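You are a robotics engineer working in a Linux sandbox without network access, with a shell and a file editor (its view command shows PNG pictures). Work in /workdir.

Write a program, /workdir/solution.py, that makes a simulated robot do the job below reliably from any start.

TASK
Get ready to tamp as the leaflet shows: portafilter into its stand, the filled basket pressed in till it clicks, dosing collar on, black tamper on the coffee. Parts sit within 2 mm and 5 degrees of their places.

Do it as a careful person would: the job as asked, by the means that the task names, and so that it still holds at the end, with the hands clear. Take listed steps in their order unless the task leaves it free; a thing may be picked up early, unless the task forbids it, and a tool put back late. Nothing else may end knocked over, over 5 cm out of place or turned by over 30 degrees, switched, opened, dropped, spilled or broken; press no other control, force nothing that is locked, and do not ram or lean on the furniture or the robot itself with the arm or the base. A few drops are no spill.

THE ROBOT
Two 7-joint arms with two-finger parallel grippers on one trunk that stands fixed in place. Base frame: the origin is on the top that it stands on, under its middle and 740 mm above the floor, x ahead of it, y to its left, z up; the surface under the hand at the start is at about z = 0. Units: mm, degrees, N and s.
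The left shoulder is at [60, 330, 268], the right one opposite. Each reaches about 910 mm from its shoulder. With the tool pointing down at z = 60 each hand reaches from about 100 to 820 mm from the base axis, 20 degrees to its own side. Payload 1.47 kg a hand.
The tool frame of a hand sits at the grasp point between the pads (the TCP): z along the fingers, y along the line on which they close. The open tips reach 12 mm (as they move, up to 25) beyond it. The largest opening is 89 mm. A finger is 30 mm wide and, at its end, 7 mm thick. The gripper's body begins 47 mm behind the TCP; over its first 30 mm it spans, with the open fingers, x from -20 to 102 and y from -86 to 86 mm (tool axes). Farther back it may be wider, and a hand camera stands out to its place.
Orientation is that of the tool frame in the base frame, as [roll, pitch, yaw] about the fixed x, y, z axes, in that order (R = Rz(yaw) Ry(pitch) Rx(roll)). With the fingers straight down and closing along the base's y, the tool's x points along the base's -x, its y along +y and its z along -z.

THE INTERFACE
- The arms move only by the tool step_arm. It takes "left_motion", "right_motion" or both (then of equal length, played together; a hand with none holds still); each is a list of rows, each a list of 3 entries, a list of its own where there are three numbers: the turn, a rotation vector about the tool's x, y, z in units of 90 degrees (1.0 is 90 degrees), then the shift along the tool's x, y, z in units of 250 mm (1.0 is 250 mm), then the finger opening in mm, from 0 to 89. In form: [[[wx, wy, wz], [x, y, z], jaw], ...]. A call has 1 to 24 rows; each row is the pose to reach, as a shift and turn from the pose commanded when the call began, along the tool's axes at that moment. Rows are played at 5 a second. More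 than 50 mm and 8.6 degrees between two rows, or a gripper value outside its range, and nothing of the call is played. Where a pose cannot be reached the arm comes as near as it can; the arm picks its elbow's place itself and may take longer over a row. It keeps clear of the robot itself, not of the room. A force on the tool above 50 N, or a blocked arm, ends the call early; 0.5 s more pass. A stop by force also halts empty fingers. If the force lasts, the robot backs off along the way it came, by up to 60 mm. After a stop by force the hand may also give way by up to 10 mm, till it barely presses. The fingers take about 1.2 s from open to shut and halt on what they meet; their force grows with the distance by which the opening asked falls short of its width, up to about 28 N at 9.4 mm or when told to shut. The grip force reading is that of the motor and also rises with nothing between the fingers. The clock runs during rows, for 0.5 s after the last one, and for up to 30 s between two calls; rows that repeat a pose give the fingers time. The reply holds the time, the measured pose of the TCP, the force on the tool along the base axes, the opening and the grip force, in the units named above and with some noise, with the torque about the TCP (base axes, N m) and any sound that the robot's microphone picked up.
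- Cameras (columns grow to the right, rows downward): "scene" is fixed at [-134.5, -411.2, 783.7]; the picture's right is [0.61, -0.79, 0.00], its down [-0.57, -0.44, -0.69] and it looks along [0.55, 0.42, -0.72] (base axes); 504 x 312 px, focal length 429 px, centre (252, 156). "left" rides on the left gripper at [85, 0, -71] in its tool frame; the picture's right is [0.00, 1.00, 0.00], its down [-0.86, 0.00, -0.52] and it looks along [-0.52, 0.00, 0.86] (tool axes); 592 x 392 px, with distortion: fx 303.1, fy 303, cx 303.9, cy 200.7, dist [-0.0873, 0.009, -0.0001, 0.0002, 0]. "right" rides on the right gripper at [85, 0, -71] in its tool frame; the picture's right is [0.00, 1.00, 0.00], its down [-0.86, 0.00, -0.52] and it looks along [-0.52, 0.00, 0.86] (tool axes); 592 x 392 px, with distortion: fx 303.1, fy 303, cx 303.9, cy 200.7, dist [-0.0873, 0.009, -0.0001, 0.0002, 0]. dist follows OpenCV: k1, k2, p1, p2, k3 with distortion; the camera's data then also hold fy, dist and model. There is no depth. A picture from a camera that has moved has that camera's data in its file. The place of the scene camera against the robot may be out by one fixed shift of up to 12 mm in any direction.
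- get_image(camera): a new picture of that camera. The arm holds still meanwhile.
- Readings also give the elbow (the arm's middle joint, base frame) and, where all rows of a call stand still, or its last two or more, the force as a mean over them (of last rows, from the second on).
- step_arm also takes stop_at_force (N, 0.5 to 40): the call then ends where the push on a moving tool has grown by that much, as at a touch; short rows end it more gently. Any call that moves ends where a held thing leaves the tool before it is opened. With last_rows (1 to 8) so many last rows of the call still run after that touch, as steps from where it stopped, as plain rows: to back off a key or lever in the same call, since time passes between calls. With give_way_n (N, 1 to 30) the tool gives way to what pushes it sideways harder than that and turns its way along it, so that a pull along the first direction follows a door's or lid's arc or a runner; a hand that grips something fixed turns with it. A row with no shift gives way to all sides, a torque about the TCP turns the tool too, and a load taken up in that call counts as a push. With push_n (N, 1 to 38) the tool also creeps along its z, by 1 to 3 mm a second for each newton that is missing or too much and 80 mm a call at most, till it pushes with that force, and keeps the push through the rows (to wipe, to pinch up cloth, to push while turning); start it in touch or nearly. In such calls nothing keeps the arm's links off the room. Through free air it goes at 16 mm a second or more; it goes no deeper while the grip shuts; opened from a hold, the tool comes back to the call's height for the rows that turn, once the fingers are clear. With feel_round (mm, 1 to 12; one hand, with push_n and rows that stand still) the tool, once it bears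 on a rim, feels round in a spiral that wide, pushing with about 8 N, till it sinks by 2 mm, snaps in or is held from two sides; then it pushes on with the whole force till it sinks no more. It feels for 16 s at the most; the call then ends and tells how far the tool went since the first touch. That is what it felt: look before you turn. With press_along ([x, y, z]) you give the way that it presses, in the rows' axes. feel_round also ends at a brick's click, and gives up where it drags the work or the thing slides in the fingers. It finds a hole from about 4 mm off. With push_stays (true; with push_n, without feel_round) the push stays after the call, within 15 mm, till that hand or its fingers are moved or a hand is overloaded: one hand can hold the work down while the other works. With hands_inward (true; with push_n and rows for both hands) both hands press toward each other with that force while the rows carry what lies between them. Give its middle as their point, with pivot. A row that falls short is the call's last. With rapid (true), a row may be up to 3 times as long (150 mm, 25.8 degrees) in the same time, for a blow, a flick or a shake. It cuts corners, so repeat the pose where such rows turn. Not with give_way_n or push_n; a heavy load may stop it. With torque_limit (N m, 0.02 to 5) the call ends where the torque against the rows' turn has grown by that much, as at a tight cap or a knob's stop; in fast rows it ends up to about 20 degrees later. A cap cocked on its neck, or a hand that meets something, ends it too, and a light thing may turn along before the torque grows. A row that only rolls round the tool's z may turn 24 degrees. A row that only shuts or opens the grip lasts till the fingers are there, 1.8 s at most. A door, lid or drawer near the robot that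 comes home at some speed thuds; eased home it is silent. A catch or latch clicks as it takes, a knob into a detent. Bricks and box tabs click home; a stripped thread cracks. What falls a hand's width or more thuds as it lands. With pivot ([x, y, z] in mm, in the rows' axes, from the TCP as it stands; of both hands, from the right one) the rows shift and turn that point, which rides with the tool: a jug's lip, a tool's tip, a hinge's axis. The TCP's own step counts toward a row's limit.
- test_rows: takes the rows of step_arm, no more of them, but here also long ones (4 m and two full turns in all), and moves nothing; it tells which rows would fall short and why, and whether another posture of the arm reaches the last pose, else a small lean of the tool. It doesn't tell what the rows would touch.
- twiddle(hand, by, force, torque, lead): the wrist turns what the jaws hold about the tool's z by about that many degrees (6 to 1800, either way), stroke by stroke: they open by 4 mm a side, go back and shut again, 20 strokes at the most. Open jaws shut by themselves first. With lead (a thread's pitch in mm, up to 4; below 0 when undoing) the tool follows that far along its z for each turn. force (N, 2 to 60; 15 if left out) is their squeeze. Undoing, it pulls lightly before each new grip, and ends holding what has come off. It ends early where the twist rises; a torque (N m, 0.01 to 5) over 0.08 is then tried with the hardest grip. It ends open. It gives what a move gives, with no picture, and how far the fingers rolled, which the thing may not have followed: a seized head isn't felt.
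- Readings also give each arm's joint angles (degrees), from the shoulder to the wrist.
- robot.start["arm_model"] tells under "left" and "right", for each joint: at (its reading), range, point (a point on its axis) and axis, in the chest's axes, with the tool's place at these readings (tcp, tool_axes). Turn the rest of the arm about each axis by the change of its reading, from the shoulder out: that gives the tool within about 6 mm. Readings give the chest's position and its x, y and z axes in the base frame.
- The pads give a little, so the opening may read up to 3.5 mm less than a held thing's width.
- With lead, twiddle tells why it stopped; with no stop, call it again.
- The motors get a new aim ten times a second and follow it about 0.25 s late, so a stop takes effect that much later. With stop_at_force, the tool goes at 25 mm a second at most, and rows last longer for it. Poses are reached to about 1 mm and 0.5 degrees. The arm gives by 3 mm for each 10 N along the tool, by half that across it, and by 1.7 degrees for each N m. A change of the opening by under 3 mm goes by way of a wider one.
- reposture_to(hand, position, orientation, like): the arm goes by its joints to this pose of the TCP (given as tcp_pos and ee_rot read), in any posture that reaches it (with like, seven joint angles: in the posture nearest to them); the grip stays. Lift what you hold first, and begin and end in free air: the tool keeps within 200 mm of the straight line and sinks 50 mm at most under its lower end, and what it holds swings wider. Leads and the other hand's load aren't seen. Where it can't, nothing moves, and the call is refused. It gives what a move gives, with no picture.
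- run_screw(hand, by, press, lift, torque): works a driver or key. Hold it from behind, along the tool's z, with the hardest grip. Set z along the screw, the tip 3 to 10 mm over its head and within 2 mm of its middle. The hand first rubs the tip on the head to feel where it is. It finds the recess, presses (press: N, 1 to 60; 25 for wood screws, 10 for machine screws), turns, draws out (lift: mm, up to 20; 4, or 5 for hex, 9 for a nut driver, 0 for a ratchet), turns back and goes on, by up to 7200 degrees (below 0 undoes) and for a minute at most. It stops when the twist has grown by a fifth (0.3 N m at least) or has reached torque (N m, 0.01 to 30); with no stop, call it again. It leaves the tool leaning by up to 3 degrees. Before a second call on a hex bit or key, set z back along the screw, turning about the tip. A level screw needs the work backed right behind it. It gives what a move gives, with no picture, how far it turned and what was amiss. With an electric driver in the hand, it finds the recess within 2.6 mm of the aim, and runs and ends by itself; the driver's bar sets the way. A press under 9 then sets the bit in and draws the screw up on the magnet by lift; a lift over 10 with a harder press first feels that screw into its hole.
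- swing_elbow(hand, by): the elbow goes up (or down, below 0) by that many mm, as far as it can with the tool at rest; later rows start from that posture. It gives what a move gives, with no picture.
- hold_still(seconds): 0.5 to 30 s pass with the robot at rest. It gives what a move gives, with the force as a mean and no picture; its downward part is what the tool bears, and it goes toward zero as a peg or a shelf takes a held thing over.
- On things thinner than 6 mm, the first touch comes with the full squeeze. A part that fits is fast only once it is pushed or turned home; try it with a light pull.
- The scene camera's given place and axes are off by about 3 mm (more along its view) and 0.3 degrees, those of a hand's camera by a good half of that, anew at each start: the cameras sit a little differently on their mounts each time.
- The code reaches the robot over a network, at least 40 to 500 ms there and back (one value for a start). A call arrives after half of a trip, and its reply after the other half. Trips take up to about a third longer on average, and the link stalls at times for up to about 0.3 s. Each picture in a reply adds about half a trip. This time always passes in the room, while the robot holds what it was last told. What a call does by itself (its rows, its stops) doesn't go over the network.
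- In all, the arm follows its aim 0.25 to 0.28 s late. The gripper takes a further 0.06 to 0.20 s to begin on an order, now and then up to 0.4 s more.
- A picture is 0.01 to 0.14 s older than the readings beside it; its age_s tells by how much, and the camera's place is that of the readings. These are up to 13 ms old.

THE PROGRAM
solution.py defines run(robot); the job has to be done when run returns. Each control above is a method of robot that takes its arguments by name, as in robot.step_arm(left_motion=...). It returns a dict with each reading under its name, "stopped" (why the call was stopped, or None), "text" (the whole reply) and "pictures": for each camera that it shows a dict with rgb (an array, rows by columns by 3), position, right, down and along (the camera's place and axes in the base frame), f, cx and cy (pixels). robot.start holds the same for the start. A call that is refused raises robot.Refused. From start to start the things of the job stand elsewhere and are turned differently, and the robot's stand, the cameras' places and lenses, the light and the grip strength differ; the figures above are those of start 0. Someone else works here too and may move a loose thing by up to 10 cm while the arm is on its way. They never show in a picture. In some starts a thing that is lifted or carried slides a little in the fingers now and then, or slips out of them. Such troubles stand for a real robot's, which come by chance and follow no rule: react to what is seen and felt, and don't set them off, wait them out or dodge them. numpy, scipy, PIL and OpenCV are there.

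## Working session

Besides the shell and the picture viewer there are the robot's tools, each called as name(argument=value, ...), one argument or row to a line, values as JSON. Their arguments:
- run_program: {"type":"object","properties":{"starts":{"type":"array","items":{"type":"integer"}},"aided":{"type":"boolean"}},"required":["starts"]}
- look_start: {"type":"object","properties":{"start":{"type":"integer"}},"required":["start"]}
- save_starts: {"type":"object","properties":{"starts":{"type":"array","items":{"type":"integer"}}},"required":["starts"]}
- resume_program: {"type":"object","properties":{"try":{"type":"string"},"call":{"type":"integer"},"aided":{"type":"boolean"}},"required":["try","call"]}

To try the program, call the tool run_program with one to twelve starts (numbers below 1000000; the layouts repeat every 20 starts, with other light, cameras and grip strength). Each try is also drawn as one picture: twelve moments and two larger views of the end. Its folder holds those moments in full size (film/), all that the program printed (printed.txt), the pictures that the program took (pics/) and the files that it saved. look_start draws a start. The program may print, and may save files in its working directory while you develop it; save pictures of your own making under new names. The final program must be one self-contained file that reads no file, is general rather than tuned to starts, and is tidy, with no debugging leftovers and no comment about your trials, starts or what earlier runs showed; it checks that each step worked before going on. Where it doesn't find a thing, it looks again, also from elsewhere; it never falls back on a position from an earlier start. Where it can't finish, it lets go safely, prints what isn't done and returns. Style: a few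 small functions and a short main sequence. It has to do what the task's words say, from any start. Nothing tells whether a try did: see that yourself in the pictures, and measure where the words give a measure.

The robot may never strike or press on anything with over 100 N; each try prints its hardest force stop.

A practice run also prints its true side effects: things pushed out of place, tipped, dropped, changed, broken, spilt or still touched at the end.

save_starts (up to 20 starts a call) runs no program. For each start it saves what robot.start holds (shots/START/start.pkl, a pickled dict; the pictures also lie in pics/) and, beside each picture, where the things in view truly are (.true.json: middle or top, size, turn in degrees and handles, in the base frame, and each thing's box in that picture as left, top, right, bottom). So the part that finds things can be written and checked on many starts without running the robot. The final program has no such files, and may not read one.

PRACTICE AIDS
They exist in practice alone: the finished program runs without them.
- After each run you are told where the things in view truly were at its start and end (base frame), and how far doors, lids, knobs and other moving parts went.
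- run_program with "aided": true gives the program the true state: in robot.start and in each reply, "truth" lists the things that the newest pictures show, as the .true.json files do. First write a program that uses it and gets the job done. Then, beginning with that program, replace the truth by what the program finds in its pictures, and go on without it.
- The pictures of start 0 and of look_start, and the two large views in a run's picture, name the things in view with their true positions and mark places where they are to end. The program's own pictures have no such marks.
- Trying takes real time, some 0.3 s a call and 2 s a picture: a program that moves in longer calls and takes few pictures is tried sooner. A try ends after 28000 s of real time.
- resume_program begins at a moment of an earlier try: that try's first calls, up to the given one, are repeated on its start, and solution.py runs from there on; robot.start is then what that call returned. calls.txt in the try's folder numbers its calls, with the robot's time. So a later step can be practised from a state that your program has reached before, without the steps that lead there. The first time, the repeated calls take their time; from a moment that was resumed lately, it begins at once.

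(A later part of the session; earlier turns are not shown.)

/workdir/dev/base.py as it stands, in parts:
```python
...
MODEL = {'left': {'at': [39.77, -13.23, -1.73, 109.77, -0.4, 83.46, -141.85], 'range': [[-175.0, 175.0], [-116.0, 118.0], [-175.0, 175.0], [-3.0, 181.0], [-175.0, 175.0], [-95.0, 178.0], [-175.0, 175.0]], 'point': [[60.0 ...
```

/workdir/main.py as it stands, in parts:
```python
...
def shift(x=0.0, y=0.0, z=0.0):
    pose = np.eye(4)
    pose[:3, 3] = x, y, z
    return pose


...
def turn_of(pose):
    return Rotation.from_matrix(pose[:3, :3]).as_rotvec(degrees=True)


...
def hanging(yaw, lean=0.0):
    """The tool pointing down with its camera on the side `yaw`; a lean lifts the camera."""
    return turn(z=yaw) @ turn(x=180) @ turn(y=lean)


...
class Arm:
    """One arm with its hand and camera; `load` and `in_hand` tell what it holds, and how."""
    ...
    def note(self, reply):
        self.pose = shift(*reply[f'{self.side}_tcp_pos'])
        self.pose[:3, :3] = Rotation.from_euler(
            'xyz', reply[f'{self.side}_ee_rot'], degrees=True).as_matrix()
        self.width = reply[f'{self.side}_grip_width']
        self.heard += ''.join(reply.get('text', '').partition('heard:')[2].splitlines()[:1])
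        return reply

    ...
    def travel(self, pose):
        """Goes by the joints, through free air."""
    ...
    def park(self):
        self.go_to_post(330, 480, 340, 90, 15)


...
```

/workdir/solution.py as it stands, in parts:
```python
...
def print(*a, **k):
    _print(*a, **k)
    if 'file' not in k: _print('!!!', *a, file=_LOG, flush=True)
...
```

run_program(
  starts=[1,2,3,4,5,7,8,16],
  aided=true,
)

```text
start 1: the program ran to its end; ended at 301 s after 227 calls; force stops 0; side effects: none; picture: runs/011_start1/film.png
truly, at the start (base frame, mm): tamping stand middle [315.0, -39.0, 28.0], turned -89.0 degrees; bottomless portafilter middle [206.0, 101.0, 19.0], turned 76.0 degrees; dosing collar middle [398.0, -175.0, 22.0], turned -82.0 degrees; black tamper middle [411.0, -311.0, 52.0], turned 21.0 degrees; filled coffee basket middle [291.0, -364.0, 17.0], turned 129.0 degrees; tamping leaflet middle [612.0, -130.0, 133.0], turned -88.0 degrees; empty filter basket middle [284.0, -188.0, 20.0], turned -82.0 degrees; tamping parts board middle [340.0, 157.0, 4.0], turned -98.0 degrees; tamping fittings board middle [350.0, -232.0, 4.0], turned -82.0 degrees
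truly, at the end (base frame, mm): tamping stand middle [315.0, -39.0, 28.0], turned -89.0 degrees; bottomless portafilter middle [297.0, -39.0, 53.0], turned -88.0 degrees; dosing collar middle [362.0, -37.0, 75.0], turned -81.0 degrees; black tamper middle [362.0, -36.0, 100.0], turned 42.0 degrees; filled coffee basket middle [362.0, -37.0, 56.0], turned 158.0 degrees; green t-shirt middle [252.0, 583.0, 44.0], its own corners (two of the hem, then the upper outer ends) [[244.0, 677.0, 4.0], [271.0, 573.0, 2.0], [123.0, 664.0, 12.0], [312.0, 652.0, 1.0]], the middle of its top edge [220.0, 473.0, 4.0], 12% lying open; tamping fittings board middle [350.0, -232.0, 4.0], turned -82.0 degrees; empty filter basket middle [284.0, -188.0, 20.0], turned -82.0 degrees
Ready to tamp.

start 2: the program ran to its end; ended at 401 s after 240 calls; force stops 0; side effects: tamp basket is still touched; picture: runs/011_start2/film.png
truly, at the start (base frame, mm): tamping stand middle [302.0, 57.0, 28.0], turned -77.0 degrees; bottomless portafilter middle [310.0, 247.0, 21.0], turned 105.0 degrees; dosing collar middle [331.0, -114.0, 22.0], turned 3.0 degrees; black tamper middle [283.0, -280.0, 44.0], turned -132.0 degrees; filled coffee basket middle [173.0, -214.0, 20.0], turned 99.0 degrees; tamping leaflet middle [550.0, 51.0, 133.0], turned -90.0 degrees; tamping fittings board middle [290.0, -140.0, 4.0], turned -90.0 degrees; tamping parts board middle [294.0, 273.0, 4.0], turned -84.0 degrees; empty filter basket middle [230.0, -88.0, 20.0], turned -90.0 degrees
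truly, at the end (base frame, mm): tamping stand middle [302.0, 57.0, 28.0], turned -77.0 degrees; bottomless portafilter middle [286.0, 52.0, 53.0], turned -76.0 degrees; dosing collar middle [331.0, -114.0, 22.0], turned 3.0 degrees; black tamper middle [283.0, -280.0, 44.0], turned -132.0 degrees; filled coffee basket middle [330.0, -489.0, 319.0], turned -30.0 degrees; green t-shirt middle [202.0, 683.0, 44.0], its own corners (two of the hem, then the upper outer ends) [[194.0, 777.0, 4.0], [221.0, 673.0, 2.0], [73.0, 764.0, 12.0], [262.0, 752.0, 1.0]], the middle of its top edge [170.0, 573.0, 4.0], 12% lying open; tamping parts board middle [294.0, 273.0, 4.0], turned -84.0 degrees
filled basket: the filled basket did not go home (15.8 mm)
filled basket: the filled basket or the stand is nowhere to be seen
filled basket: the filled basket or the stand is nowhere to be seen
filled basket: the filled basket or the stand is nowhere to be seen
filled basket: the filled basket or the stand is nowhere to be seen
Not done: filled basket, dosing collar, tamper

start 3: the program ran to its end; ended at 337 s after 232 calls; force stops 0; side effects: none; picture: runs/011_start3/film.png
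truly, at the start (base frame, mm): tamping stand middle [277.0, -30.0, 28.0], turned -88.0 degrees; bottomless portafilter middle [292.0, 274.0, 19.0], turned 23.0 degrees; dosing collar middle [181.0, -351.0, 20.0], turned -158.0 degrees; black tamper middle [394.0, -336.0, 52.0], turned -105.0 degrees; filled coffee basket middle [293.0, -310.0, 20.0], turned -21.0 degrees; tamping leaflet middle [545.0, -36.0, 133.0], turned -90.0 degrees; tamping parts board middle [285.0, 159.0, 4.0], turned -95.0 degrees; tamping fittings board middle [290.0, -257.0, 4.0], turned -92.0 degrees; empty filter basket middle [232.0, -203.0, 20.0], turned -92.0 degrees
truly, at the end (base frame, mm): tamping stand middle [277.0, -30.0, 28.0], turned -88.0 degrees; bottomless portafilter middle [258.0, -31.0, 53.0], turned -89.0 degrees; dosing collar middle [323.0, -29.0, 75.0], turned -156.0 degrees; black tamper middle [323.0, -29.0, 100.0], turned -89.0 degrees; filled coffee basket middle [323.0, -29.0, 56.0], turned -21.0 degrees; green t-shirt middle [203.0, 583.0, 44.0], its own corners (two of the hem, then the upper outer ends) [[194.0, 677.0, 4.0], [222.0, 573.0, 2.0], [74.0, 664.0, 12.0], [262.0, 652.0, 1.0]], the middle of its top edge [170.0, 473.0, 4.0], 12% lying open; tamping fittings board middle [290.0, -257.0, 4.0], turned -92.0 degrees; empty filter basket middle [232.0, -203.0, 20.0], turned -92.0 degrees
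Ready to tamp.

start 4: the program ran to its end; ended at 272 s after 176 calls; force stops 0; side effects: none; picture: runs/011_start4/film.png
truly, at the start (base frame, mm): tamping stand middle [265.0, 8.0, 28.0], turned -97.0 degrees; bottomless portafilter middle [229.0, 282.0, 21.0], turned -38.0 degrees; dosing collar middle [391.0, -150.0, 22.0], turned 104.0 degrees; black tamper middle [292.0, -313.0, 49.0], turned 47.0 degrees; filled coffee basket middle [183.0, -315.0, 17.0], turned -139.0 degrees; tamping leaflet middle [569.0, -50.0, 133.0], turned -91.0 degrees; tamping parts board middle [309.0, 216.0, 4.0], turned -90.0 degrees; tamping fittings board middle [290.0, -190.0, 4.0], turned -90.0 degrees; empty filter basket middle [230.0, -138.0, 20.0], turned -90.0 degrees
truly, at the end (base frame, mm): tamping stand middle [265.0, 8.0, 28.0], turned -97.0 degrees; bottomless portafilter middle [248.0, 10.0, 56.0], turned -97.0 degrees; dosing collar middle [391.0, -150.0, 22.0], turned 104.0 degrees; black tamper middle [292.0, -313.0, 49.0], turned 47.0 degrees; filled coffee basket middle [183.0, -315.0, 17.0], turned -139.0 degrees; green t-shirt middle [202.0, 633.0, 44.0], its own corners (two of the hem, then the upper outer ends) [[194.0, 727.0, 4.0], [221.0, 623.0, 2.0], [73.0, 714.0, 12.0], [262.0, 702.0, 1.0]], the middle of its top edge [170.0, 523.0, 4.0], 12% lying open; tamping parts board middle [309.0, 216.0, 4.0], turned -90.0 degrees; tamping fittings board middle [290.0, -190.0, 4.0], turned -90.0 degrees
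portafilter: the portafilter does not sit right
portafilter: the portafilter or the stand is nowhere to be seen
portafilter: the portafilter or the stand is nowhere to be seen
portafilter: the portafilter or the stand is nowhere to be seen
portafilter: the portafilter is no longer where it was
Not done: portafilter, filled basket, dosing collar, tamper

start 5: the program ran to its end; ended at 422 s after 302 calls; force stops 0; side effects: none; picture: runs/011_start5/film.png
truly, at the start (base frame, mm): tamping stand middle [323.0, 3.0, 28.0], turned -87.0 degrees; bottomless portafilter middle [302.0, 178.0, 21.0], turned 55.0 degrees; dosing collar middle [186.0, -155.0, 19.0], turned -3.0 degrees; black tamper middle [399.0, -352.0, 44.0], turned -98.0 degrees; filled coffee basket middle [203.0, -273.0, 18.0], turned -102.0 degrees; tamping leaflet middle [595.0, 10.0, 133.0], turned -92.0 degrees; tamping fittings board middle [340.0, -190.0, 4.0], turned -90.0 degrees; tamping parts board middle [335.0, 208.0, 4.0], turned -90.0 degrees; empty filter basket middle [280.0, -138.0, 20.0], turned -90.0 degrees
truly, at the end (base frame, mm): tamping stand middle [323.0, 3.0, 28.0], turned -87.0 degrees; bottomless portafilter middle [306.0, 4.0, 53.0], turned -87.0 degrees; dosing collar middle [371.0, 7.0, 75.0], turned 1.0 degrees; black tamper middle [371.0, 8.0, 100.0], turned -79.0 degrees; tamping parts board middle [335.0, 208.0, 4.0], turned -90.0 degrees; tamping fittings board middle [340.0, -190.0, 4.0], turned -90.0 degrees
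filled basket: the filled basket is no longer where it was
tamper: the tamper did not go home (12.3 mm)
tamper: the tamper or the stand is nowhere to be seen
Ready to tamp.

start 7: the program ran to its end; ended at 373 s after 249 calls; force stops 0; side effects: none; picture: runs/011_start7/film.png
truly, at the start (base frame, mm): tamping stand middle [301.0, 6.0, 28.0], turned 103.0 degrees; bottomless portafilter middle [240.0, 248.0, 21.0], turned 26.0 degrees; dosing collar middle [430.0, -167.0, 22.0], turned 41.0 degrees; black tamper middle [341.0, -304.0, 52.0], turned -163.0 degrees; filled coffee basket middle [218.0, -299.0, 20.0], turned 178.0 degrees; tamping leaflet middle [608.0, -17.0, 133.0], turned -93.0 degrees; tamping parts board middle [332.0, 227.0, 4.0], turned -83.0 degrees; empty filter basket middle [295.0, -152.0, 20.0], turned -95.0 degrees; tamping fittings board middle [350.0, -209.0, 4.0], turned -95.0 degrees
truly, at the end (base frame, mm): tamping stand middle [301.0, 6.0, 28.0], turned 103.0 degrees; bottomless portafilter middle [319.0, 11.0, 53.0], turned 103.0 degrees; dosing collar middle [256.0, -3.0, 75.0], turned 38.0 degrees; black tamper middle [256.0, -3.0, 100.0], turned -135.0 degrees; filled coffee basket middle [255.0, -3.0, 56.0], turned 177.0 degrees; green t-shirt middle [252.0, 633.0, 44.0], its own corners (two of the hem, then the upper outer ends) [[244.0, 727.0, 4.0], [271.0, 623.0, 2.0], [123.0, 714.0, 12.0], [312.0, 702.0, 1.0]], the middle of its top edge [220.0, 523.0, 4.0], 12% lying open; tamping parts board middle [332.0, 227.0, 4.0], turned -83.0 degrees; tamping fittings board middle [350.0, -209.0, 4.0], turned -95.0 degrees
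dosing collar: the dosing collar is no longer where it was
Ready to tamp.

start 8: the program ran to its end; ended at 343 s after 242 calls; force stops 0; side effects: tamp basket is still touched; picture: runs/011_start8/film.png
truly, at the start (base frame, mm): tamping stand middle [275.0, 36.0, 28.0], turned 89.0 degrees; bottomless portafilter middle [374.0, 231.0, 21.0], turned 159.0 degrees; dosing collar middle [341.0, -105.0, 22.0], turned -92.0 degrees; black tamper middle [404.0, -238.0, 52.0], turned 147.0 degrees; filled coffee basket middle [166.0, -199.0, 20.0], turned 159.0 degrees; tamping leaflet middle [565.0, 100.0, 133.0], turned -90.0 degrees; tamping parts board middle [291.0, 275.0, 4.0], turned -96.0 degrees; tamping fittings board middle [284.0, -152.0, 4.0], turned -92.0 degrees; empty filter basket middle [226.0, -98.0, 20.0], turned -92.0 degrees
truly, at the end (base frame, mm): tamping stand middle [275.0, 36.0, 28.0], turned 89.0 degrees; bottomless portafilter middle [292.0, 34.0, 53.0], turned 88.0 degrees; dosing collar middle [341.0, -105.0, 22.0], turned -92.0 degrees; black tamper middle [404.0, -238.0, 52.0], turned 147.0 degrees; filled coffee basket middle [331.0, -486.0, 315.0], turned 53.0 degrees; green t-shirt middle [202.0, 683.0, 44.0], its own corners (two of the hem, then the upper outer ends) [[194.0, 777.0, 4.0], [221.0, 673.0, 2.0], [73.0, 764.0, 12.0], [262.0, 752.0, 1.0]], the middle of its top edge [170.0, 573.0, 4.0], 12% lying open; tamping parts board middle [291.0, 275.0, 4.0], turned -96.0 degrees
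filled basket: the filled basket did not go home (15.8 mm)
filled basket: the filled basket or the stand is nowhere to be seen
filled basket: the filled basket or the stand is nowhere to be seen
filled basket: the filled basket or the stand is nowhere to be seen
filled basket: the filled basket or the stand is nowhere to be seen
Not done: filled basket, dosing collar, tamper

start 16: the program ran to its end; ended at 496 s after 335 calls; force stops 0; side effects: none; picture: runs/011_start16/film.png
truly, at the start (base frame, mm): tamping stand middle [310.0, -34.0, 28.0], turned -78.0 degrees; bottomless portafilter middle [204.0, 223.0, 21.0], turned 21.0 degrees; dosing collar middle [357.0, -166.0, 22.0], turned -175.0 degrees; black tamper middle [410.0, -272.0, 52.0], turned 161.0 degrees; filled coffee basket middle [89.0, -210.0, 12.0], turned 8.0 degrees; tamping leaflet middle [560.0, -40.0, 133.0], turned -90.0 degrees; tamping fittings board middle [290.0, -240.0, 4.0], turned -90.0 degrees; empty filter basket middle [230.0, -188.0, 20.0], turned -90.0 degrees; tamping parts board middle [294.0, 176.0, 4.0], turned -93.0 degrees
truly, at the end (base frame, mm): tamping stand middle [310.0, -34.0, 28.0], turned -78.0 degrees; bottomless portafilter middle [293.0, -38.0, 53.0], turned -77.0 degrees; dosing collar middle [357.0, -23.0, 75.0], turned -176.0 degrees; black tamper middle [357.0, -22.0, 100.0], turned 174.0 degrees; filled coffee basket middle [357.0, -23.0, 56.0], turned 8.0 degrees; green t-shirt middle [202.0, 583.0, 44.0], its own corners (two of the hem, then the upper outer ends) [[194.0, 677.0, 4.0], [221.0, 573.0, 2.0], [73.0, 664.0, 12.0], [262.0, 652.0, 1.0]], the middle of its top edge [170.0, 473.0, 4.0], 12% lying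 open; tamping fittings board middle [290.0, -240.0, 4.0], turned -90.0 degrees; empty filter basket middle [230.0, -188.0, 20.0], turned -90.0 degrees
tamper: the tamper does not sit right
tamper: the tamper is no longer where it was
tamper: the tamper is no longer where it was
tamper: the tamper is no longer where it was
tamper: the tamper is no longer where it was
Not done: tamper
```

```bash
cd /workdir; cat > dev/lg.sh <<'E'
#!/bin/sh
# lg.sh run pattern before after
grep -v -E "survey\.|SEARCH|withdraw\.|CAL" runs/$1/log.txt | sed -e 's/ J  */ /; s/stopped in row \([0-9]*\) ([a-z]* hand): the/STOP\1/; s/force on the tool changed.*muc.\? /touch /; s/\.glide//; s/, /,/g' | grep -m${5:-1} -B${3:-20} -A${4:-0} -E "$2" | cut -c1-170
E
chmod +x dev/lg.sh; dev/lg.sh 011_start2 '!!!' 24; echo; dev/lg.sh 011_start8 '!!!' 14; echo; dev/lg.sh 011_start4 '!!!' 32
```

```text
46 81.4 put.lower l [278.7,51.3,72.3] [177.9,-2.4,13.4] F [-0.9,-0.4,-3.1] w 24.8 STOP2 touch 
48 84.0 put.let_go.set_jaw l [278.8,51.2,72.4] [177.9,-2.5,13.4] F [-0.7,-0.1,0.3] w 46.6 
50 86.7 put.let_go l [276.2,52.7,117.3] [177.8,-2.5,13.4] F [0.0,0.0,0.0] w 46.6 
   FIT inspect [8] portafilter 0.58 [349.4  66.9  41.7] tilt 2.8 moved [2.7 2.8] ERR [ 0.1  0.4  2.  -0.6  2.8]
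65 111.1 pick.set_jaw r [330.0,-479.9,340.1] [179.9,-15.1,-90.2] F [0.9,0.2,0.0] w 89.1 
67 114.8 pick.hover_over.travel r [174.0,-211.7,164.5] [-179.7,15.0,45.1] F [0.5,-0.6,-1.2] w 89.1 [44,-49,1,165,1,80,0]  
   FIT hover_over [11] filled basket 0.66 [ 172.1 -214.5    5.1] tilt 1.6 moved [1.4 2.6] ERR [-0.6 -0.4 -2.9  0.   1.6]
70 test_rows every row is in reach
71 121.0 pick r [183.5,-203.9,76.2] [-179.1,16.9,45.4] F [-0.1,0.1,-0.1] w 89.1 
   FIT pick [12] filled basket 0.67 [ 173.4 -213.6    7.7] tilt 0.3 moved [3.  1.4] ERR [ 0.4  0.4 -0.3  0.   0.3]
   FIT pick [11,12] filled basket 0.68 [ 173.3 -213.4    7.7] tilt 0.6 moved [3.1 1.2] ERR [ 0.4  0.6 -0.3  0.   0.6]
75 126.1 pick r [175.6,-211.9,43.1] [-179.3,16.7,45.3] F [0.6,0.3,0.5] w 89.1 
77 129.4 pick.set_jaw r [175.8,-211.7,43.5] [-179.3,16.6,45.3] F [-0.3,-0.2,0.1] w 69.0 
   FIT check_hold [13] filled basket 0.57 [ 174.6 -212.     8.2] tilt 1.4 moved [2.  1.4] ERR [1.5 1.8 0.2 0.  1.4]
81 133.4 pick.rise r [176.4,-211.6,57.6] [-179.3,16.6,45.3] F [0.4,0.0,-1.2] w 69.0 
   FIT check_hold [14] filled basket 0.55 [ 175.1 -211.8   22.2] tilt 1.4 moved [0.1 0.3] ERR [1.  1.9 0.2 0.  1.4]
85 138.4 pick.rise r [175.3,-211.6,160.7] [-179.3,16.6,45.3] F [0.3,-0.4,-0.6] w 69.0 
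87 142.0 put.aim.travel r [340.8,52.9,179.5] [-179.6,17.7,42.5] F [-0.3,0.1,-0.5] w 69.0 [49,17,4,101,2,79,9]  
   FIT check_hold [15] filled basket 0.56 [339.5  51.8 144.7] tilt 0.0 moved [0.4 0.3] ERR [ 1.5  1.8  0.7  0.  -1. ]
   FIT aim [15] portafilter 0.43 [351.2  69.3  40.2] tilt 0.0 moved [5.2 1.9] ERR [2.2 1.6 0.2 0.  0. ]
90 146.4 put.lower r [351.7,70.2,134.0] [-179.6,17.9,44.0] F [-0.3,-0.1,0.4] w 69.0 
92 149.4 put.lower r [352.7,70.1,108.9] [-179.6,17.9,44.0] F [0.7,0.3,0.6] w 69.0 
   FIT check_hold [16] filled basket 0.57 [350.9  69.1  73.8] tilt 0.5 moved [0.5 0.4] ERR [ 1.1  2.1 -0.2  0.  -0.5]
96 154.0 put.lower r [353.3,70.7,95.1] [-179.8,17.5,44.4] F [-0.4,0.2,-0.3] w 69.0 STOP2 touch 
!!! filled basket: the filled basket did not go home (15.8 mm)

   FIT pick [11,12] filled basket 0.73 [ 166.1 -198.6    8.3] tilt 0.4 moved [0.9 1.1] ERR [0.1 0.3 0.3 0.  0.4]
77 110.5 pick r [169.4,-197.2,45.2] [-179.8,16.1,15.1] F [-0.2,0.3,0.7] w 88.5 
79 113.4 pick.set_jaw r [169.6,-197.1,45.6] [-179.7,16.1,15.1] F [0.3,-0.6,0.4] w 68.7 
   FIT check_hold [13] filled basket 0.59 [ 166.5 -198.1    8.5] tilt 0.3 moved [0.7 0.6] ERR [ 0.4 -0.1  0.5  0.   0.3]
83 116.6 pick.rise r [168.1,-197.8,59.4] [-179.8,16.1,15.1] F [-0.1,0.1,-0.8] w 68.7 
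   FIT check_hold [14] filled basket 0.58 [ 165.2 -198.1   22.3] tilt 0.4 moved [0.9 0.4] ERR [ 1.2 -0.2  0.3  0.   0.4]
87 120.8 pick.rise r [168.6,-198.4,160.3] [-179.8,16.1,15.1] F [0.4,0.7,-0.8] w 68.7 
89 123.6 put.aim.travel r [204.6,31.5,181.1] [-179.7,16.5,13.9] F [-0.4,-0.4,-1.2] w 68.7 [58,-4,3,128,14,67,41]  
   FIT check_hold [15] filled basket 0.64 [201.1  31.3 144.8] tilt 0.7 moved [0.4 0.6] ERR [0.2 0.3 0.8 0.  0.7]
   FIT aim [15] portafilter 0.48 [226.5  36.   39.8] tilt 0.0 moved [1.1 0.4] ERR [-0.5  1.1 -0.2  1.2  0. ]
92 127.5 put.lower r [230.0,37.4,136.5] [179.6,15.7,13.7] F [0.6,0.1,0.8] w 68.7 
94 130.2 put.lower r [228.7,35.9,110.1] [179.9,16.0,14.3] F [-0.4,-0.2,-0.7] w 68.7 
   FIT check_hold [16] filled basket 0.61 [226.2  35.2  73.4] tilt 0.3 moved [0.4 0.4] ERR [1.1 0.2 0.4 0.  0.3]
98 134.1 put.lower r [228.6,36.3,96.3] [-180.0,16.0,14.4] F [1.2,0.9,0.2] w 68.7 STOP3 touch 
!!! filled basket: the filled basket did not go home (15.8 mm)

1 4.9 park.go_to_post.travel l [329.7,479.9,339.7] [180.0,-14.9,90.2] F [0.2,0.7,-0.2] w 88.8 [-20,-38,1,134,-14,80,73]  
4 11.1 park.go_to_post.travel r [330.1,-479.6,339.6] [-180.0,-14.9,-90.0] F [0.7,-0.8,0.0] w 88.8 [-18,-38,0,134,-14,80,74]  
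15 25.7 pick.set_jaw l [330.1,479.7,339.9] [180.0,-15.1,90.0] F [-0.1,0.3,0.1] w 88.8 
17 28.2 pick.hover_over.travel l [227.4,279.3,154.8] [-176.1,17.0,50.9] F [-0.4,-0.3,-0.4] w 88.8 [2,-49,1,167,12,76,48]  
   FIT hover_over [2] portafilter 0.65 [268.8 332.9   7.1] tilt 3.4 moved [5.7 2. ] ERR [-0.7 -0.1 -1.5  0.2  3.4]
20 test_rows every row is in reach
21 33.5 pick l [234.1,285.3,70.3] [-177.1,15.7,51.1] F [0.4,0.5,0.3] w 50.0 
   FIT pick [3] portafilter 0.60 [269.8 334.1   9.2] tilt 0.4 moved [2.6 3. ] ERR [0.8 0.8 0.8 0.2 0.4]
   FIT pick [2,3] portafilter 0.61 [269.8 334.2   9.5] tilt 0.7 moved [2.9 3.1] ERR [0.7 0.9 0.7 0.  0.7]
25 37.9 pick l [229.8,278.8,36.6] [-174.6,15.2,52.0] F [1.2,0.0,-0.6] w 50.0 
27 40.5 pick.set_jaw l [230.3,279.0,37.5] [-175.0,15.1,51.8] F [1.4,0.6,2.7] w 25.3 
   FIT check_hold [4] portafilter 0.51 [269.7 333.8   8.6] tilt 0.5 moved [0.9 1.3] ERR [ 1.5  1.   1.  -0.1  0.5]
31 43.8 pick.rise l [229.2,279.1,51.5] [-174.7,15.0,51.9] F [-0.3,-0.4,-4.2] w 25.3 
   FIT check_hold [5] portafilter 0.53 [268.5 334.2  22.6] tilt 0.1 moved [0.2 0.2] ERR [ 0.4  0.3  0.7 -0.   0.1]
35 48.1 pick.rise l [228.8,279.0,153.0] [-174.7,15.0,52.0] F [0.6,0.0,-3.8] w 25.3 
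37 50.7 put.aim.travel l [357.7,139.7,229.6] [-174.9,14.9,-8.0] F [-0.3,0.3,-4.4] w 25.3 [30,-9,2,125,2,80,22]  
   FIT check_hold [6] portafilter 0.43 [424.9 133.6 201.5] tilt 0.5 moved [0.3 0.6] ERR [ 1.5 -0.6  1.   0.   0.5]
   FIT aim [6] tamping stand 0.46 [313.8   2.5   0.8] tilt 0.0 moved [2.9 0.1] ERR [1.4 0.3 0.8 0.  0. ]
40 60.8 put.lower l [246.5,8.3,114.3] [-174.9,14.7,-7.9] F [-0.4,-0.5,-3.9] w 25.3 
42 63.5 put.lower l [246.2,9.8,89.9] [-175.0,14.5,-8.0] F [0.2,-0.5,-3.6] w 25.3 
   FIT check_hold [7] portafilter 0.56 [313.6   3.6  61.3] tilt 0.3 moved [0.3 0.3] ERR [ 1.1 -0.7  1.4  0.1  0.3]
46 67.5 put.lower l [246.3,9.2,71.4] [-174.9,14.5,-8.2] F [-0.5,0.4,-2.9] w 25.0 STOP2 touch 
48 69.9 put.let_go.set_jaw l [246.4,9.1,71.5] [-175.3,14.0,-8.3] F [0.7,0.3,-0.1] w 46.8 
50 72.3 put.let_go l [256.1,5.0,115.3] [-175.3,14.0,-8.2] F [0.2,-0.4,0.7] w 46.8 
   FIT inspect [8] portafilter 0.56 [314.5   1.2  48.2] tilt 4.0 moved [7.6 4.1] ERR [ 1.3 -0.2  0.7 -0.6  0. ]
!!! portafilter: the portafilter does not sit right
```

```bash
cd /workdir; dev/lg.sh 011_start5 '!!!' 6; echo;  dev/lg.sh 011_start5 '!!! tamper' 22 14; echo; dev/lg.sh 011_start7 '!!!' 6; echo; dev/lg.sh 011_start16 '!!!' 20
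```

```text
65 99.7 pick.set_jaw r [330.0,-479.8,340.1] [180.0,-14.8,-90.1] F [0.6,0.8,0.3] w 88.8 
67 102.9 pick.hover_over.travel r [206.5,-274.4,163.1] [-179.0,19.2,0.3] F [-0.3,-0.9,0.5] w 88.8 [13,-47,0,164,5,82,12]  
   FIT hover_over [11] filled basket 0.73 [ 206.6 -272.7    4.7] tilt 12.7 moved [1.4 4. ] ERR [ 1.   0.3 -1.6  0.  -0.3]
70 test_rows every row is in reach
71 108.5 pick r [214.7,-272.1,75.7] [179.9,15.4,0.2] F [0.4,0.2,-0.6] w 88.8 
   FIT pick [12] filled basket 0.12 [ 203.9 -273.8    7.5] tilt 14.9 moved [4.1 3.1] ERR [ 52.9 -39.3   7.1   0.   14.9]
!!! filled basket: the filled basket is no longer where it was

196 276.1 pick.set_jaw r [330.3,-480.2,340.1] [-179.9,-14.9,-90.0] F [-0.7,0.4,0.3] w 88.7 
198 278.5 pick.hover_over.travel r [399.5,-351.9,213.3] [179.7,0.1,-89.7] F [0.3,-0.1,-0.6] w 88.7 [-5,-24,1,143,0,62,86]  
   FIT hover_over [34] tamper 0.64 [ 400.5 -352.6    0.2] tilt 0.5 moved [4.1 0.2] ERR [ 1.2 -0.8  0.2  0.   0.5]
201 test_rows every row is in reach
202 284.2 pick r [399.3,-352.8,122.1] [-179.6,0.4,-90.0] F [0.9,0.3,-0.5] w 65.9 
   FIT pick [35] tamper 0.53 [ 400.  -352.3    0.4] tilt 0.5 moved [0.6 0.1] ERR [ 0.8 -0.6  0.4  0.   0.5]
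   FIT pick [34,35] tamper 0.57 [ 399.9 -352.1   -0.8] tilt 0.3 moved [1.2 0.6] ERR [ 0.8  0.1 -0.8  0.   0.3]
206 289.0 pick r [399.4,-352.0,83.6] [-180.0,-0.2,-90.0] F [0.4,-0.6,0.7] w 65.9 
208 292.0 pick.set_jaw r [399.3,-352.0,83.5] [-179.9,-0.2,-90.0] F [0.0,0.2,0.7] w 40.1 
   FIT check_hold [36] tamper 0.60 [ 399.7 -352.7    0.7] tilt 1.0 moved [1.6 1.2] ERR [ 0.4 -1.4  0.7  0.   1. ]
212 295.3 pick.rise r [399.1,-351.8,98.7] [-180.0,-0.2,-90.0] F [-0.1,0.0,-4.6] w 40.1 
   FIT check_hold [37] tamper 0.61 [ 400.  -352.8   16.5] tilt 0.8 moved [0.2 0.3] ERR [-0.3 -1.3  0.5  0.   0.8]
216 300.0 pick.rise r [399.1,-351.2,207.0] [-180.0,-0.2,-90.0] F [-0.2,0.0,-3.3] w 40.1 
218 303.8 put.aim.travel r [353.8,62.8,239.2] [179.6,-0.8,-70.1] F [-0.7,0.1,-2.8] w 40.1 [43,4,11,110,-1,67,124]  
   FIT check_hold [38] tamper 0.64 [354.1  61.3 156.2] tilt 0.5 moved [0.6 0.4] ERR [ 0.1 -1.   0.2  0.  -0.5]
   FIT aim [38] dosing collar 0.62 [372.2   7.4  60.9] tilt 0.0 moved [2. 0.] ERR [ 1.2 -0.6 -0.1  0.   0. ]
221 309.2 put.lower r [371.3,11.0,205.0] [179.5,-1.3,-70.1] F [0.1,-0.7,-2.5] w 40.1 
223 311.9 put.lower r [371.1,9.3,180.8] [179.5,-1.3,-70.1] F [0.8,0.8,-3.1] w 40.1 
   FIT check_hold [39] tamper 0.66 [371.6   7.2  98.4] tilt 0.2 moved [0.6 0.1] ERR [ 0.6 -1.7  0.4  0.  -0.8]
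227 315.2 put.lower r [371.9,9.8,180.1] [179.5,-1.3,-70.1] F [2.1,0.2,-2.6] w 40.1 
   FIT check_hold [40] tamper 0.62 [371.8   7.5  97.2] tilt 0.3 moved [0.3 0.1] ERR [-0.1 -1.3  1.2  0.  -0.7]
231 319.8 put.lower r [372.0,9.7,150.8] [179.5,-1.4,-70.1] F [0.6,0.2,-2.1] w 40.1 STOP4 touch 
!!! tamper: the tamper did not go home (12.3 mm)
!!! tamper: the tamper or the stand is nowhere to be seen
279 393.3 put.aim.travel r [353.5,61.9,239.0] [179.7,-1.4,-70.7] F [-0.5,0.2,-2.1] w 40.1 [44,4,9,110,-2,67,125]  
   FIT check_hold [51] tamper 0.65 [353.6  60.6 156. ] tilt 0.4 moved [1.1 0.6] ERR [ 0.7 -1.6  1.   0.  -0.6]
   FIT aim [51] dosing collar 0.59 [371.7   7.2  61.2] tilt 0.0 moved [0.2 0. ] ERR [ 0.7 -0.8  0.2  0.   0. ]
282 398.7 put.lower r [370.8,10.8,203.7] [179.6,-1.5,-70.2] F [0.0,-0.5,-3.2] w 40.1 
284 401.4 put.lower r [370.3,8.6,181.8] [179.8,-2.0,-70.5] F [0.3,-0.5,-2.3] w 40.1 
   FIT check_hold [52] tamper 0.65 [371.3   6.4  99.3] tilt 0.4 moved [0.6 0.2] ERR [ 0.  -1.4  1.3  0.  -0.6]
288 404.7 put.lower r [372.8,9.0,179.7] [179.8,-1.5,-70.6] F [-0.1,0.3,-3.3] w 40.1 
   FIT check_hold [53] tamper 0.63 [372.7   7.   97.3] tilt 0.3 moved [0.3 0. ] ERR [ 0.6 -1.2  1.3  0.  -0.7]
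292 409.7 put.lower r [370.9,8.2,140.4] [179.8,-1.5,-70.5] F [0.6,0.2,-3.1] w 40.1 STOP4 touch 
294 412.0 put.let_go.set_jaw r [371.0,8.5,140.7] [179.8,-2.0,-70.6] F [0.2,-0.2,-0.3] w 61.5 
296 414.4 put.let_go r [370.0,9.2,184.3] [179.6,-1.8,-70.5] F [0.0,0.6,-0.1] w 61.5 
   FIT inspect [54] tamper 0.41 [372.1   7.8  56.5] tilt 0.4 moved [0.8 0.4] ERR [ 0.8 -0.3  0.5  0.   0.4]
!!! Ready to tamp.

129 193.6 pick.set_jaw r [330.0,-480.0,340.0] [179.9,-15.0,-90.0] F [0.8,0.1,0.1] w 88.8 
131 199.9 pick.hover_over.travel r [431.9,-166.5,165.3] [-179.7,0.1,165.0] F [-0.5,0.0,-0.1] w 88.8 [26,-7,-2,136,-1,52,-141]  
   FIT hover_over [22] dosing collar 0.60 [ 430.2 -167.1    5. ] tilt 0.2 moved [1.8 0.1] ERR [ 0.3 -0.  -3.   0.   0.2]
134 test_rows every row is in reach
135 205.8 pick r [428.9,-166.0,79.4] [-179.7,0.1,165.0] F [0.3,-0.8,-0.1] w 88.8 
   FIT pick [23] dosing collar 0.08 [ 434.  -168.7    8.2] tilt 1.8 moved [5.2 1.9] ERR [26.5 43.3  0.2  0.   1.8]
!!! dosing collar: the dosing collar is no longer where it was

184 test_rows every row is in reach
185 275.0 pick r [410.2,-270.8,124.9] [180.0,-0.3,-89.7] F [1.1,-0.7,0.3] w 66.1 
   FIT pick [32] tamper 0.59 [ 410.6 -270.8    6.3] tilt 0.2 moved [2.6 0.2] ERR [ 0.4  1.2 -1.7  0.   0.2]
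   FIT pick [31,32] tamper 0.56 [ 410.7 -270.6    5.1] tilt 0.5 moved [1.4 0.4] ERR [ 0.4  1.7 -2.9  0.   0.5]
189 280.2 pick r [410.5,-269.0,90.9] [-179.6,0.0,-90.2] F [0.5,0.2,0.6] w 66.1 
191 282.9 pick.set_jaw r [410.4,-269.0,91.2] [-179.6,0.0,-90.2] F [-0.8,-0.7,-0.4] w 40.5 
   FIT check_hold [33] tamper 0.59 [ 410.4 -271.8    8.2] tilt 1.2 moved [3.4 1.6] ERR [ 0.5 -0.7  0.2  0.   1.2]
195 287.0 pick.rise r [410.6,-269.9,104.5] [-179.6,0.0,-90.2] F [-0.8,-0.4,-2.7] w 40.5 
   FIT check_hold [34] tamper 0.59 [ 410.6 -272.9   21.5] tilt 1.0 moved [0.3 0.2] ERR [-0.2 -0.7  0.5  0.   1. ]
199 292.0 pick.rise r [412.8,-270.4,208.3] [-179.6,0.0,-90.2] F [0.0,0.4,-2.8] w 40.5 
201 295.8 put.aim.travel r [343.7,32.9,238.0] [-179.2,-0.9,-76.8] F [-0.3,0.4,-3.1] w 40.5 [50,-2,3,118,-1,64,130]  
   FIT check_hold [35] tamper 0.61 [345.   29.2 155. ] tilt 0.3 moved [0.2 0.1] ERR [-0.2 -0.9 -0.   0.  -0.7]
   FIT aim [35] dosing collar 0.66 [357.7 -23.3  60.1] tilt 0.0 moved [1.3 0. ] ERR [-0.3 -0.3 -0.9  0.   0. ]
204 301.5 put.lower r [356.3,-18.1,204.7] [-179.6,-1.0,-76.8] F [-0.8,0.3,-3.3] w 40.5 
206 304.5 put.lower r [357.0,-19.8,179.7] [-179.7,-1.0,-76.8] F [-1.1,0.2,-2.7] w 40.5 
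   FIT check_hold [36] tamper 0.66 [357.9 -23.6  96.9] tilt 0.0 moved [0.2 0.1] ERR [-0.1 -0.6 -0.1  0.  -1. ]
210 310.0 put.lower r [356.6,-18.3,140.0] [-179.6,-1.0,-76.8] F [0.0,-0.9,-1.7] w 40.5 STOP4 touch 
212 312.6 put.let_go.set_jaw r [356.8,-18.2,140.1] [-179.6,-1.0,-76.8] F [0.2,-0.8,0.0] w 62.7 
214 315.3 put.let_go r [356.0,-17.3,185.5] [-179.6,-1.0,-76.8] F [-0.4,0.4,-0.1] w 62.7 
   FIT inspect [37] tamper 0.45 [358.5 -20.9  56.9] tilt 1.6 moved [3.1 1.6] ERR [ 1.  -0.   0.9  0.   1.6]
!!! tamper: the tamper does not sit right
```

```bash
cd /workdir; cat > dev/exp_head.py <<'E'

import pickle as _pk, time as _time
np.set_printoptions(precision=2, suppress=True, linewidth=200)
class Guard:
    def __init__(s, robot, calls=300, seconds=400):
        s._r, s._n, s._t = robot, calls, _time.time() + seconds
        s.start, s.Refused = dict(robot.start), robot.Refused
        s.start.setdefault('arm_model', MODEL)
    def __getattr__(s, name):
        s._n -= 1
        if s._n < 0 or _time.time() > s._t: raise SystemExit('GUARD')
        return getattr(s._r, name)
def say(arm, r, tag=''):
    arm.note(r); s = arm.side
    print(tag, r['clock'], r[s + '_tcp_pos'], r[s + '_ee_rot'], 'F', r[s + '_force'], 'T', r[s + '_ft_torque'], 'w', r[s + '_grip_width'], (r['stopped'] or '')[:150], [l for l in r['text'].split('\n') if not l.startswith(('stopped in', 'left_', 'right_', 'chest', 'clock', 'truth', 'left joints', 'right joints'))] or '')
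def tell(arm, *keys):
    r = arm.robot.get_image(camera=arm.side)
    for t in r.get('truth', []):
        if any(k in t['name'] for k in keys) and 'board' not in t['name']: print('   TRUE', t['name'][:12], t['centre'], t['yaw'], t['tilt'], t['foot_top_z'])
E
grep '^MODEL' dev/base.py >> dev/exp_head.py
cat > dev/e1.py <<'E'
def run(robot):
    robot = Guard(robot); L, A = Arm(robot, 'left'), Arm(robot, 'right')
    L.park(); T = shift(370, 0, 220) @ hanging(-70); A.travel(T); out = []
    def rec(tag, cmd):
        e = inv(cmd) @ A.pose; out.append((tag, np.r_[e[:3, 3], turn_of(e)])); print(tag, out[-1][1])
    for k in range(3): A.note(robot.hold_still(seconds=.5)); rec('still', T)
    for k in range(14):
        dz = 20 if k % 2 == 0 else -20
        if k >= 10: dz = 0
        kw = dict(stop_at_force=6) if k >= 6 else {}
        A.note(robot.step_arm(right_motion=[[[0, 0, 0], [0, 0, dz / 500], 89.], [[0, 0, 0], [0, 0, dz / 250], 89.]], **kw)); T = T @ shift(z=dz)
        rec(f'move{dz}', T); A.note(robot.hold_still(seconds=.5)); rec('   .5', T)
        if k < 3: A.note(robot.hold_still(seconds=3)); rec('   3', T)
E
cat main.py dev/exp_head.py dev/e1.py > solution.py
```

```text
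(no output)
```

run_program(
  starts=[2],
  aided=true,
)

```text
start 2: the program ran to its end; ended at 61 s after 36 calls; force stops 0; side effects: none; picture: runs/012_start2/film.png
truly, at the start (base frame, mm): tamping stand middle [302.0, 57.0, 28.0], turned -77.0 degrees; bottomless portafilter middle [310.0, 247.0, 21.0], turned 105.0 degrees; dosing collar middle [331.0, -114.0, 22.0], turned 3.0 degrees; black tamper middle [283.0, -280.0, 44.0], turned -132.0 degrees; filled coffee basket middle [173.0, -214.0, 20.0], turned 99.0 degrees; tamping leaflet middle [550.0, 51.0, 133.0], turned -90.0 degrees; tamping fittings board middle [290.0, -140.0, 4.0], turned -90.0 degrees; tamping parts board middle [294.0, 273.0, 4.0], turned -84.0 degrees; empty filter basket middle [230.0, -88.0, 20.0], turned -90.0 degrees
truly, at the end (base frame, mm): tamping stand middle [302.0, 57.0, 28.0], turned -77.0 degrees; bottomless portafilter middle [310.0, 247.0, 21.0], turned 105.0 degrees; dosing collar middle [331.0, -114.0, 22.0], turned 3.0 degrees; black tamper middle [283.0, -280.0, 44.0], turned -132.0 degrees; filled coffee basket middle [173.0, -214.0, 20.0], turned 99.0 degrees; tamping leaflet middle [550.0, 51.0, 133.0], turned -90.0 degrees; empty filter basket middle [230.0, -88.0, 20.0], turned -90.0 degrees; tamping fittings board middle [290.0, -140.0, 4.0], turned -90.0 degrees; tamping parts board middle [294.0, 273.0, 4.0], turned -84.0 degrees; green t-shirt middle [202.0, 683.0, 44.0], its own corners (two of the hem, then the upper outer ends) [[194.0, 777.0, 4.0], [221.0, 673.0, 2.0], [73.0, 764.0, 12.0], [262.0, 752.0, 1.0]], the middle of its top edge [170.0, 573.0, 4.0], 12% lying open
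still [ 0.04 -0.41  0.3  -0.1   0.2   0.1 ]
still [ 0.04 -0.41  0.3  -0.1   0.2   0.1 ]
still [ 0.04 -0.41  0.3  -0.1   0.2   0.1 ]
move20 [-0.08  0.5   0.8  -0.2   0.2   0.1 ]
   .5 [-0.17  0.47  0.6  -0.1   0.2   0.1 ]
   3 [-0.17  0.47  0.6  -0.1   0.2   0.1 ]
move-20 [ 0.38 -0.18 -0.5  -0.1   0.2   0.1 ]
   .5 [ 0.42 -0.27 -0.2  -0.1   0.2   0.1 ]
   3 [ 0.42 -0.27 -0.2  -0.1   0.2   0.1 ]
move20 [-0.8   0.45  0.1  -0.2   0.3   0.1 ]
   .5 [-0.86  0.32 -0.3  -0.1   0.2   0.1 ]
   3 [-0.86  0.32 -0.3  -0.1   0.2   0.1 ]
move-20 [ 0.43 -0.59  0.4  -0.1   0.2   0.1 ]
   .5 [ 0.36 -0.4   0.7  -0.1   0.2   0.1 ]
move20 [ 0.69 -1.03  0.1  -0.2   0.3   0.1 ]
   .5 [ 0.73 -1.12 -0.1  -0.1   0.2   0.1 ]
move-20 [ 0.37  0.45 -0.7  -0.1   0.2   0.1 ]
   .5 [ 0.46  0.49 -0.2  -0.1   0.2   0.1 ]
move20 [-0.5   0.78 -0.6  -0.2   0.3   0.1 ]
   .5 [-0.5   0.78 -0.6  -0.1   0.2   0.1 ]
move-20 [-0.81  0.77 -0.4  -0.1   0.2   0.1 ]
   .5 [-0.9   0.42  0.2  -0.1   0.2   0.1 ]
move20 [-0.05  0.73  0.1  -0.2   0.3   0.1 ]
   .5 [-0.17  0.47 -0.3  -0.1   0.2   0.1 ]
move-20 [-0.12 -0.26  0.8  -0.1   0.2   0.1 ]
   .5 [-0.03 -0.22  1.2  -0.1   0.2   0.1 ]
move0 [-0.03 -0.22  1.2  -0.1   0.2   0.1 ]
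   .5 [-0.03 -0.22  1.2  -0.1   0.2   0.1 ]
move0 [-0.03 -0.22  1.2  -0.1   0.2   0.1 ]
   .5 [-0.03 -0.22  1.2  -0.1   0.2   0.1 ]
move0 [-0.03 -0.22  1.2  -0.1   0.2   0.1 ]
   .5 [-0.03 -0.22  1.2  -0.1   0.2   0.1 ]
move0 [-0.03 -0.22  1.2  -0.1   0.2   0.1 ]
   .5 [-0.03 -0.22  1.2  -0.1   0.2   0.1 ]
```

```bash
cd /workdir; sed -n '92,99p' runs/011_start2/calls.txt | cut -c1-150; cat > dev/e1.py <<'E'
def run(robot):
    robot = Guard(robot); A = Arm(robot, 'right'); A.jaw = 0.
    def step(d, n=1, **kw):
        v = A.pose[:3, :3].T @ np.array(d, float)
        r = robot.step_arm(right_motion=[[[0, 0, 0], (v * k / n / 250).tolist(), A.jaw] for k in range(1, n + 1)], **kw); return r
    for size in (.3, 1, 2, 4, 8):
        E = []
        for k in range(8):
            p = A.pose[:3, 3].copy(); d = np.array([0, 0, size * (1 if k % 2 == 0 else -1)])
            step(d); A.note(robot.hold_still(seconds=.5)); E.append(A.pose[:3, 3] - p - d)
        print(size, np.sqrt((np.array(E) ** 2).mean(0)))
    say(A, robot.hold_still(seconds=.5), 'start'); tell(A, 'filled', 'porta')
    say(A, step([352.7 - A.pose[0, 3] + .8, 70.1 - A.pose[1, 3] + .8, 0]), 'offset')
    say(A, step([0, 0, -30], 3, stop_at_force=6), 'down')
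    say(A, robot.hold_still(seconds=.5), 'rest')
    way = (A.pose[:3, :3].T @ [0, 0, -1]).tolist()
    say(A, robot.step_arm(right_motion=[[[0, 0, 0], [0, 0, 0], 0.]] * 2, push_n=6, feel_round=3, press_along=way), 'feel')
    say(A, robot.hold_still(seconds=.5), 'rest'); tell(A, 'filled', 'porta', 'stand')
    say(A, step([0, 0, 5]), 'up')
    for d in ([1, 0, 0], [-1, 0, 0], [0, 1, 0], [0, -1, 0]):
        p = A.pose[:3, 3].copy()
        say(A, step(np.array(d) * 5, 10, stop_at_force=2), f'side{d}'); say(A, robot.hold_still(seconds=.5), '    rest')
        step(p - A.pose[:3, 3]); A.note(robot.hold_still(seconds=.5))
    tell(A, 'filled', 'porta', 'stand')
E
cat main.py dev/exp_head.py dev/e1.py > solution.py
```

```text
92 149.4 s step_arm
93 150.6 s hold_still
94 151.8 s hold_still
95 152.1 s get_image
96 154.0 s step_arm
97 155.2 s hold_still
98 157.7 s step_arm
99 159.0 s hold_still
```

resume_program(
  try="011_start2",
  call=94,
  aided=true,
)

```text
start 2: the program ran to its end; ended at 278 s after 106 calls; force stops 0; side effects: tamp basket is still touched; picture: runs/013_start2/film.png
truly, at the start (base frame, mm): tamping stand middle [302.0, 57.0, 28.0], turned -77.0 degrees; bottomless portafilter middle [310.0, 247.0, 21.0], turned 105.0 degrees; dosing collar middle [331.0, -114.0, 22.0], turned 3.0 degrees; black tamper middle [283.0, -280.0, 44.0], turned -132.0 degrees; filled coffee basket middle [173.0, -214.0, 20.0], turned 99.0 degrees; tamping leaflet middle [550.0, 51.0, 133.0], turned -90.0 degrees; tamping fittings board middle [290.0, -140.0, 4.0], turned -90.0 degrees; tamping parts board middle [294.0, 273.0, 4.0], turned -84.0 degrees; empty filter basket middle [230.0, -88.0, 20.0], turned -90.0 degrees
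truly, at the end (base frame, mm): tamping stand middle [302.0, 57.0, 28.0], turned -77.0 degrees; bottomless portafilter middle [284.0, 52.0, 53.0], turned -77.0 degrees; dosing collar middle [331.0, -114.0, 22.0], turned 3.0 degrees; black tamper middle [283.0, -280.0, 44.0], turned -132.0 degrees; filled coffee basket middle [348.0, 66.0, 70.0], turned 98.0 degrees; tamping leaflet middle [550.0, 51.0, 133.0], turned -90.0 degrees; empty filter basket middle [230.0, -88.0, 20.0], turned -90.0 degrees; tamping parts board middle [294.0, 273.0, 4.0], turned -84.0 degrees; tamping fittings board middle [290.0, -140.0, 4.0], turned -90.0 degrees
commanded pose now lies on the row's line, as far along as t 
rest 244.6 [354.0, 71.9, 95.6] [-179.6, 17.9, 44.0] F [-0.1, 0.8, -0.9] T [-0.02, -0.05, -0.01] w 68.7  
feel 253.0 [348.1, 69.1, 87.3] [178.9, 18.2, 44.2] F [-1.1, 1.3, -0.2] T [-0.01, -0.06, 0.01] w 68.0 stopped in row 2 (right hand): it sank and bears again, or is held from two sides; the commanded pose is now the measured one ['the right tool went since the first touch: [-5.6, -3.2, -6.7]']
rest 254.2 [348.1, 69.1, 87.4] [178.9, 18.2, 44.2] F [-0.3, 0.4, 0.5] T [-0.05, -0.01, 0.01] w 68.0  
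   TRUE tamping stan [302.0, 57.0, 28.0] -77.0 0 [0.0, 56.0]
   TRUE bottomless p [284.0, 52.0, 53.0] -77.0 0 [40.0, 66.0]
   TRUE filled coffe [348.0, 67.0, 66.0] 98.0 17 [42.0, 90.0]
up 255.5 [347.9, 68.7, 91.7] [178.9, 18.3, 44.2] F [-0.8, -0.4, -0.1] T [0.0, -0.01, -0.02] w 68.0  
side[1, 0, 0] 257.9 [350.9, 69.9, 92.2] [178.9, 18.2, 44.2] F [0.0, 0.7, -0.3] T [-0.01, 0.02, -0.03] w 68.0 stopped in row 8 (right hand): the force on the tool changed by as much as was asked; the commanded pose now lies on the row's line, as far along as t 
    rest 259.4 [350.8, 69.9, 92.1] [178.9, 18.2, 44.2] F [-0.1, -0.1, -0.6] T [0.02, 0.0, -0.02] w 68.0  
side[-1, 0, 0] 263.1 [347.8, 67.6, 91.0] [178.9, 18.2, 44.2] F [0.6, 0.4, 0.2] T [-0.01, 0.02, -0.04] w 68.0 stopped in row 4 (right hand): the force on the tool changed by as much as was asked; the commanded pose now lies on the row's line, as far along as t 
    rest 264.3 [347.8, 67.6, 91.0] [178.9, 18.2, 44.2] F [0.7, -0.2, 1.1] T [0.0, 0.04, 0.01] w 68.0  
side[0, 1, 0] 269.5 [347.6, 72.6, 91.1] [178.9, 18.2, 44.1] F [0.1, -0.7, -0.8] T [-0.01, -0.01, 0.02] w 68.0 stopped in row 10 (right hand): the force on the tool changed by as much as was asked; the commanded pose now lies on the row's line, as far along as  
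    rest 270.7 [347.5, 72.6, 91.1] [178.9, 18.2, 44.2] F [-0.1, -0.3, 0.2] T [-0.01, -0.02, 0.02] w 68.0  
side[0, -1, 0] 274.4 [347.5, 67.3, 92.4] [178.9, 18.2, 44.2] F [-0.2, 1.3, -0.6] T [0.04, -0.01, -0.04] w 68.0 stopped in row 4 (right hand): the force on the tool changed by as much as was asked; the commanded pose now lies on the row's line, as far along as t 
    rest 275.7 [347.5, 67.3, 92.4] [178.9, 18.2, 44.2] F [0.9, 0.2, -0.3] T [0.01, 0.02, 0.02] w 68.0  
   TRUE tamping stan [302.0, 57.0, 28.0] -77.0 0 [0.0, 56.0]
   TRUE bottomless p [284.0, 52.0, 53.0] -77.0 0 [40.0, 66.0]
   TRUE filled coffe [348.0, 66.0, 70.0] 98.0 18 [45.0, 95.0]
```

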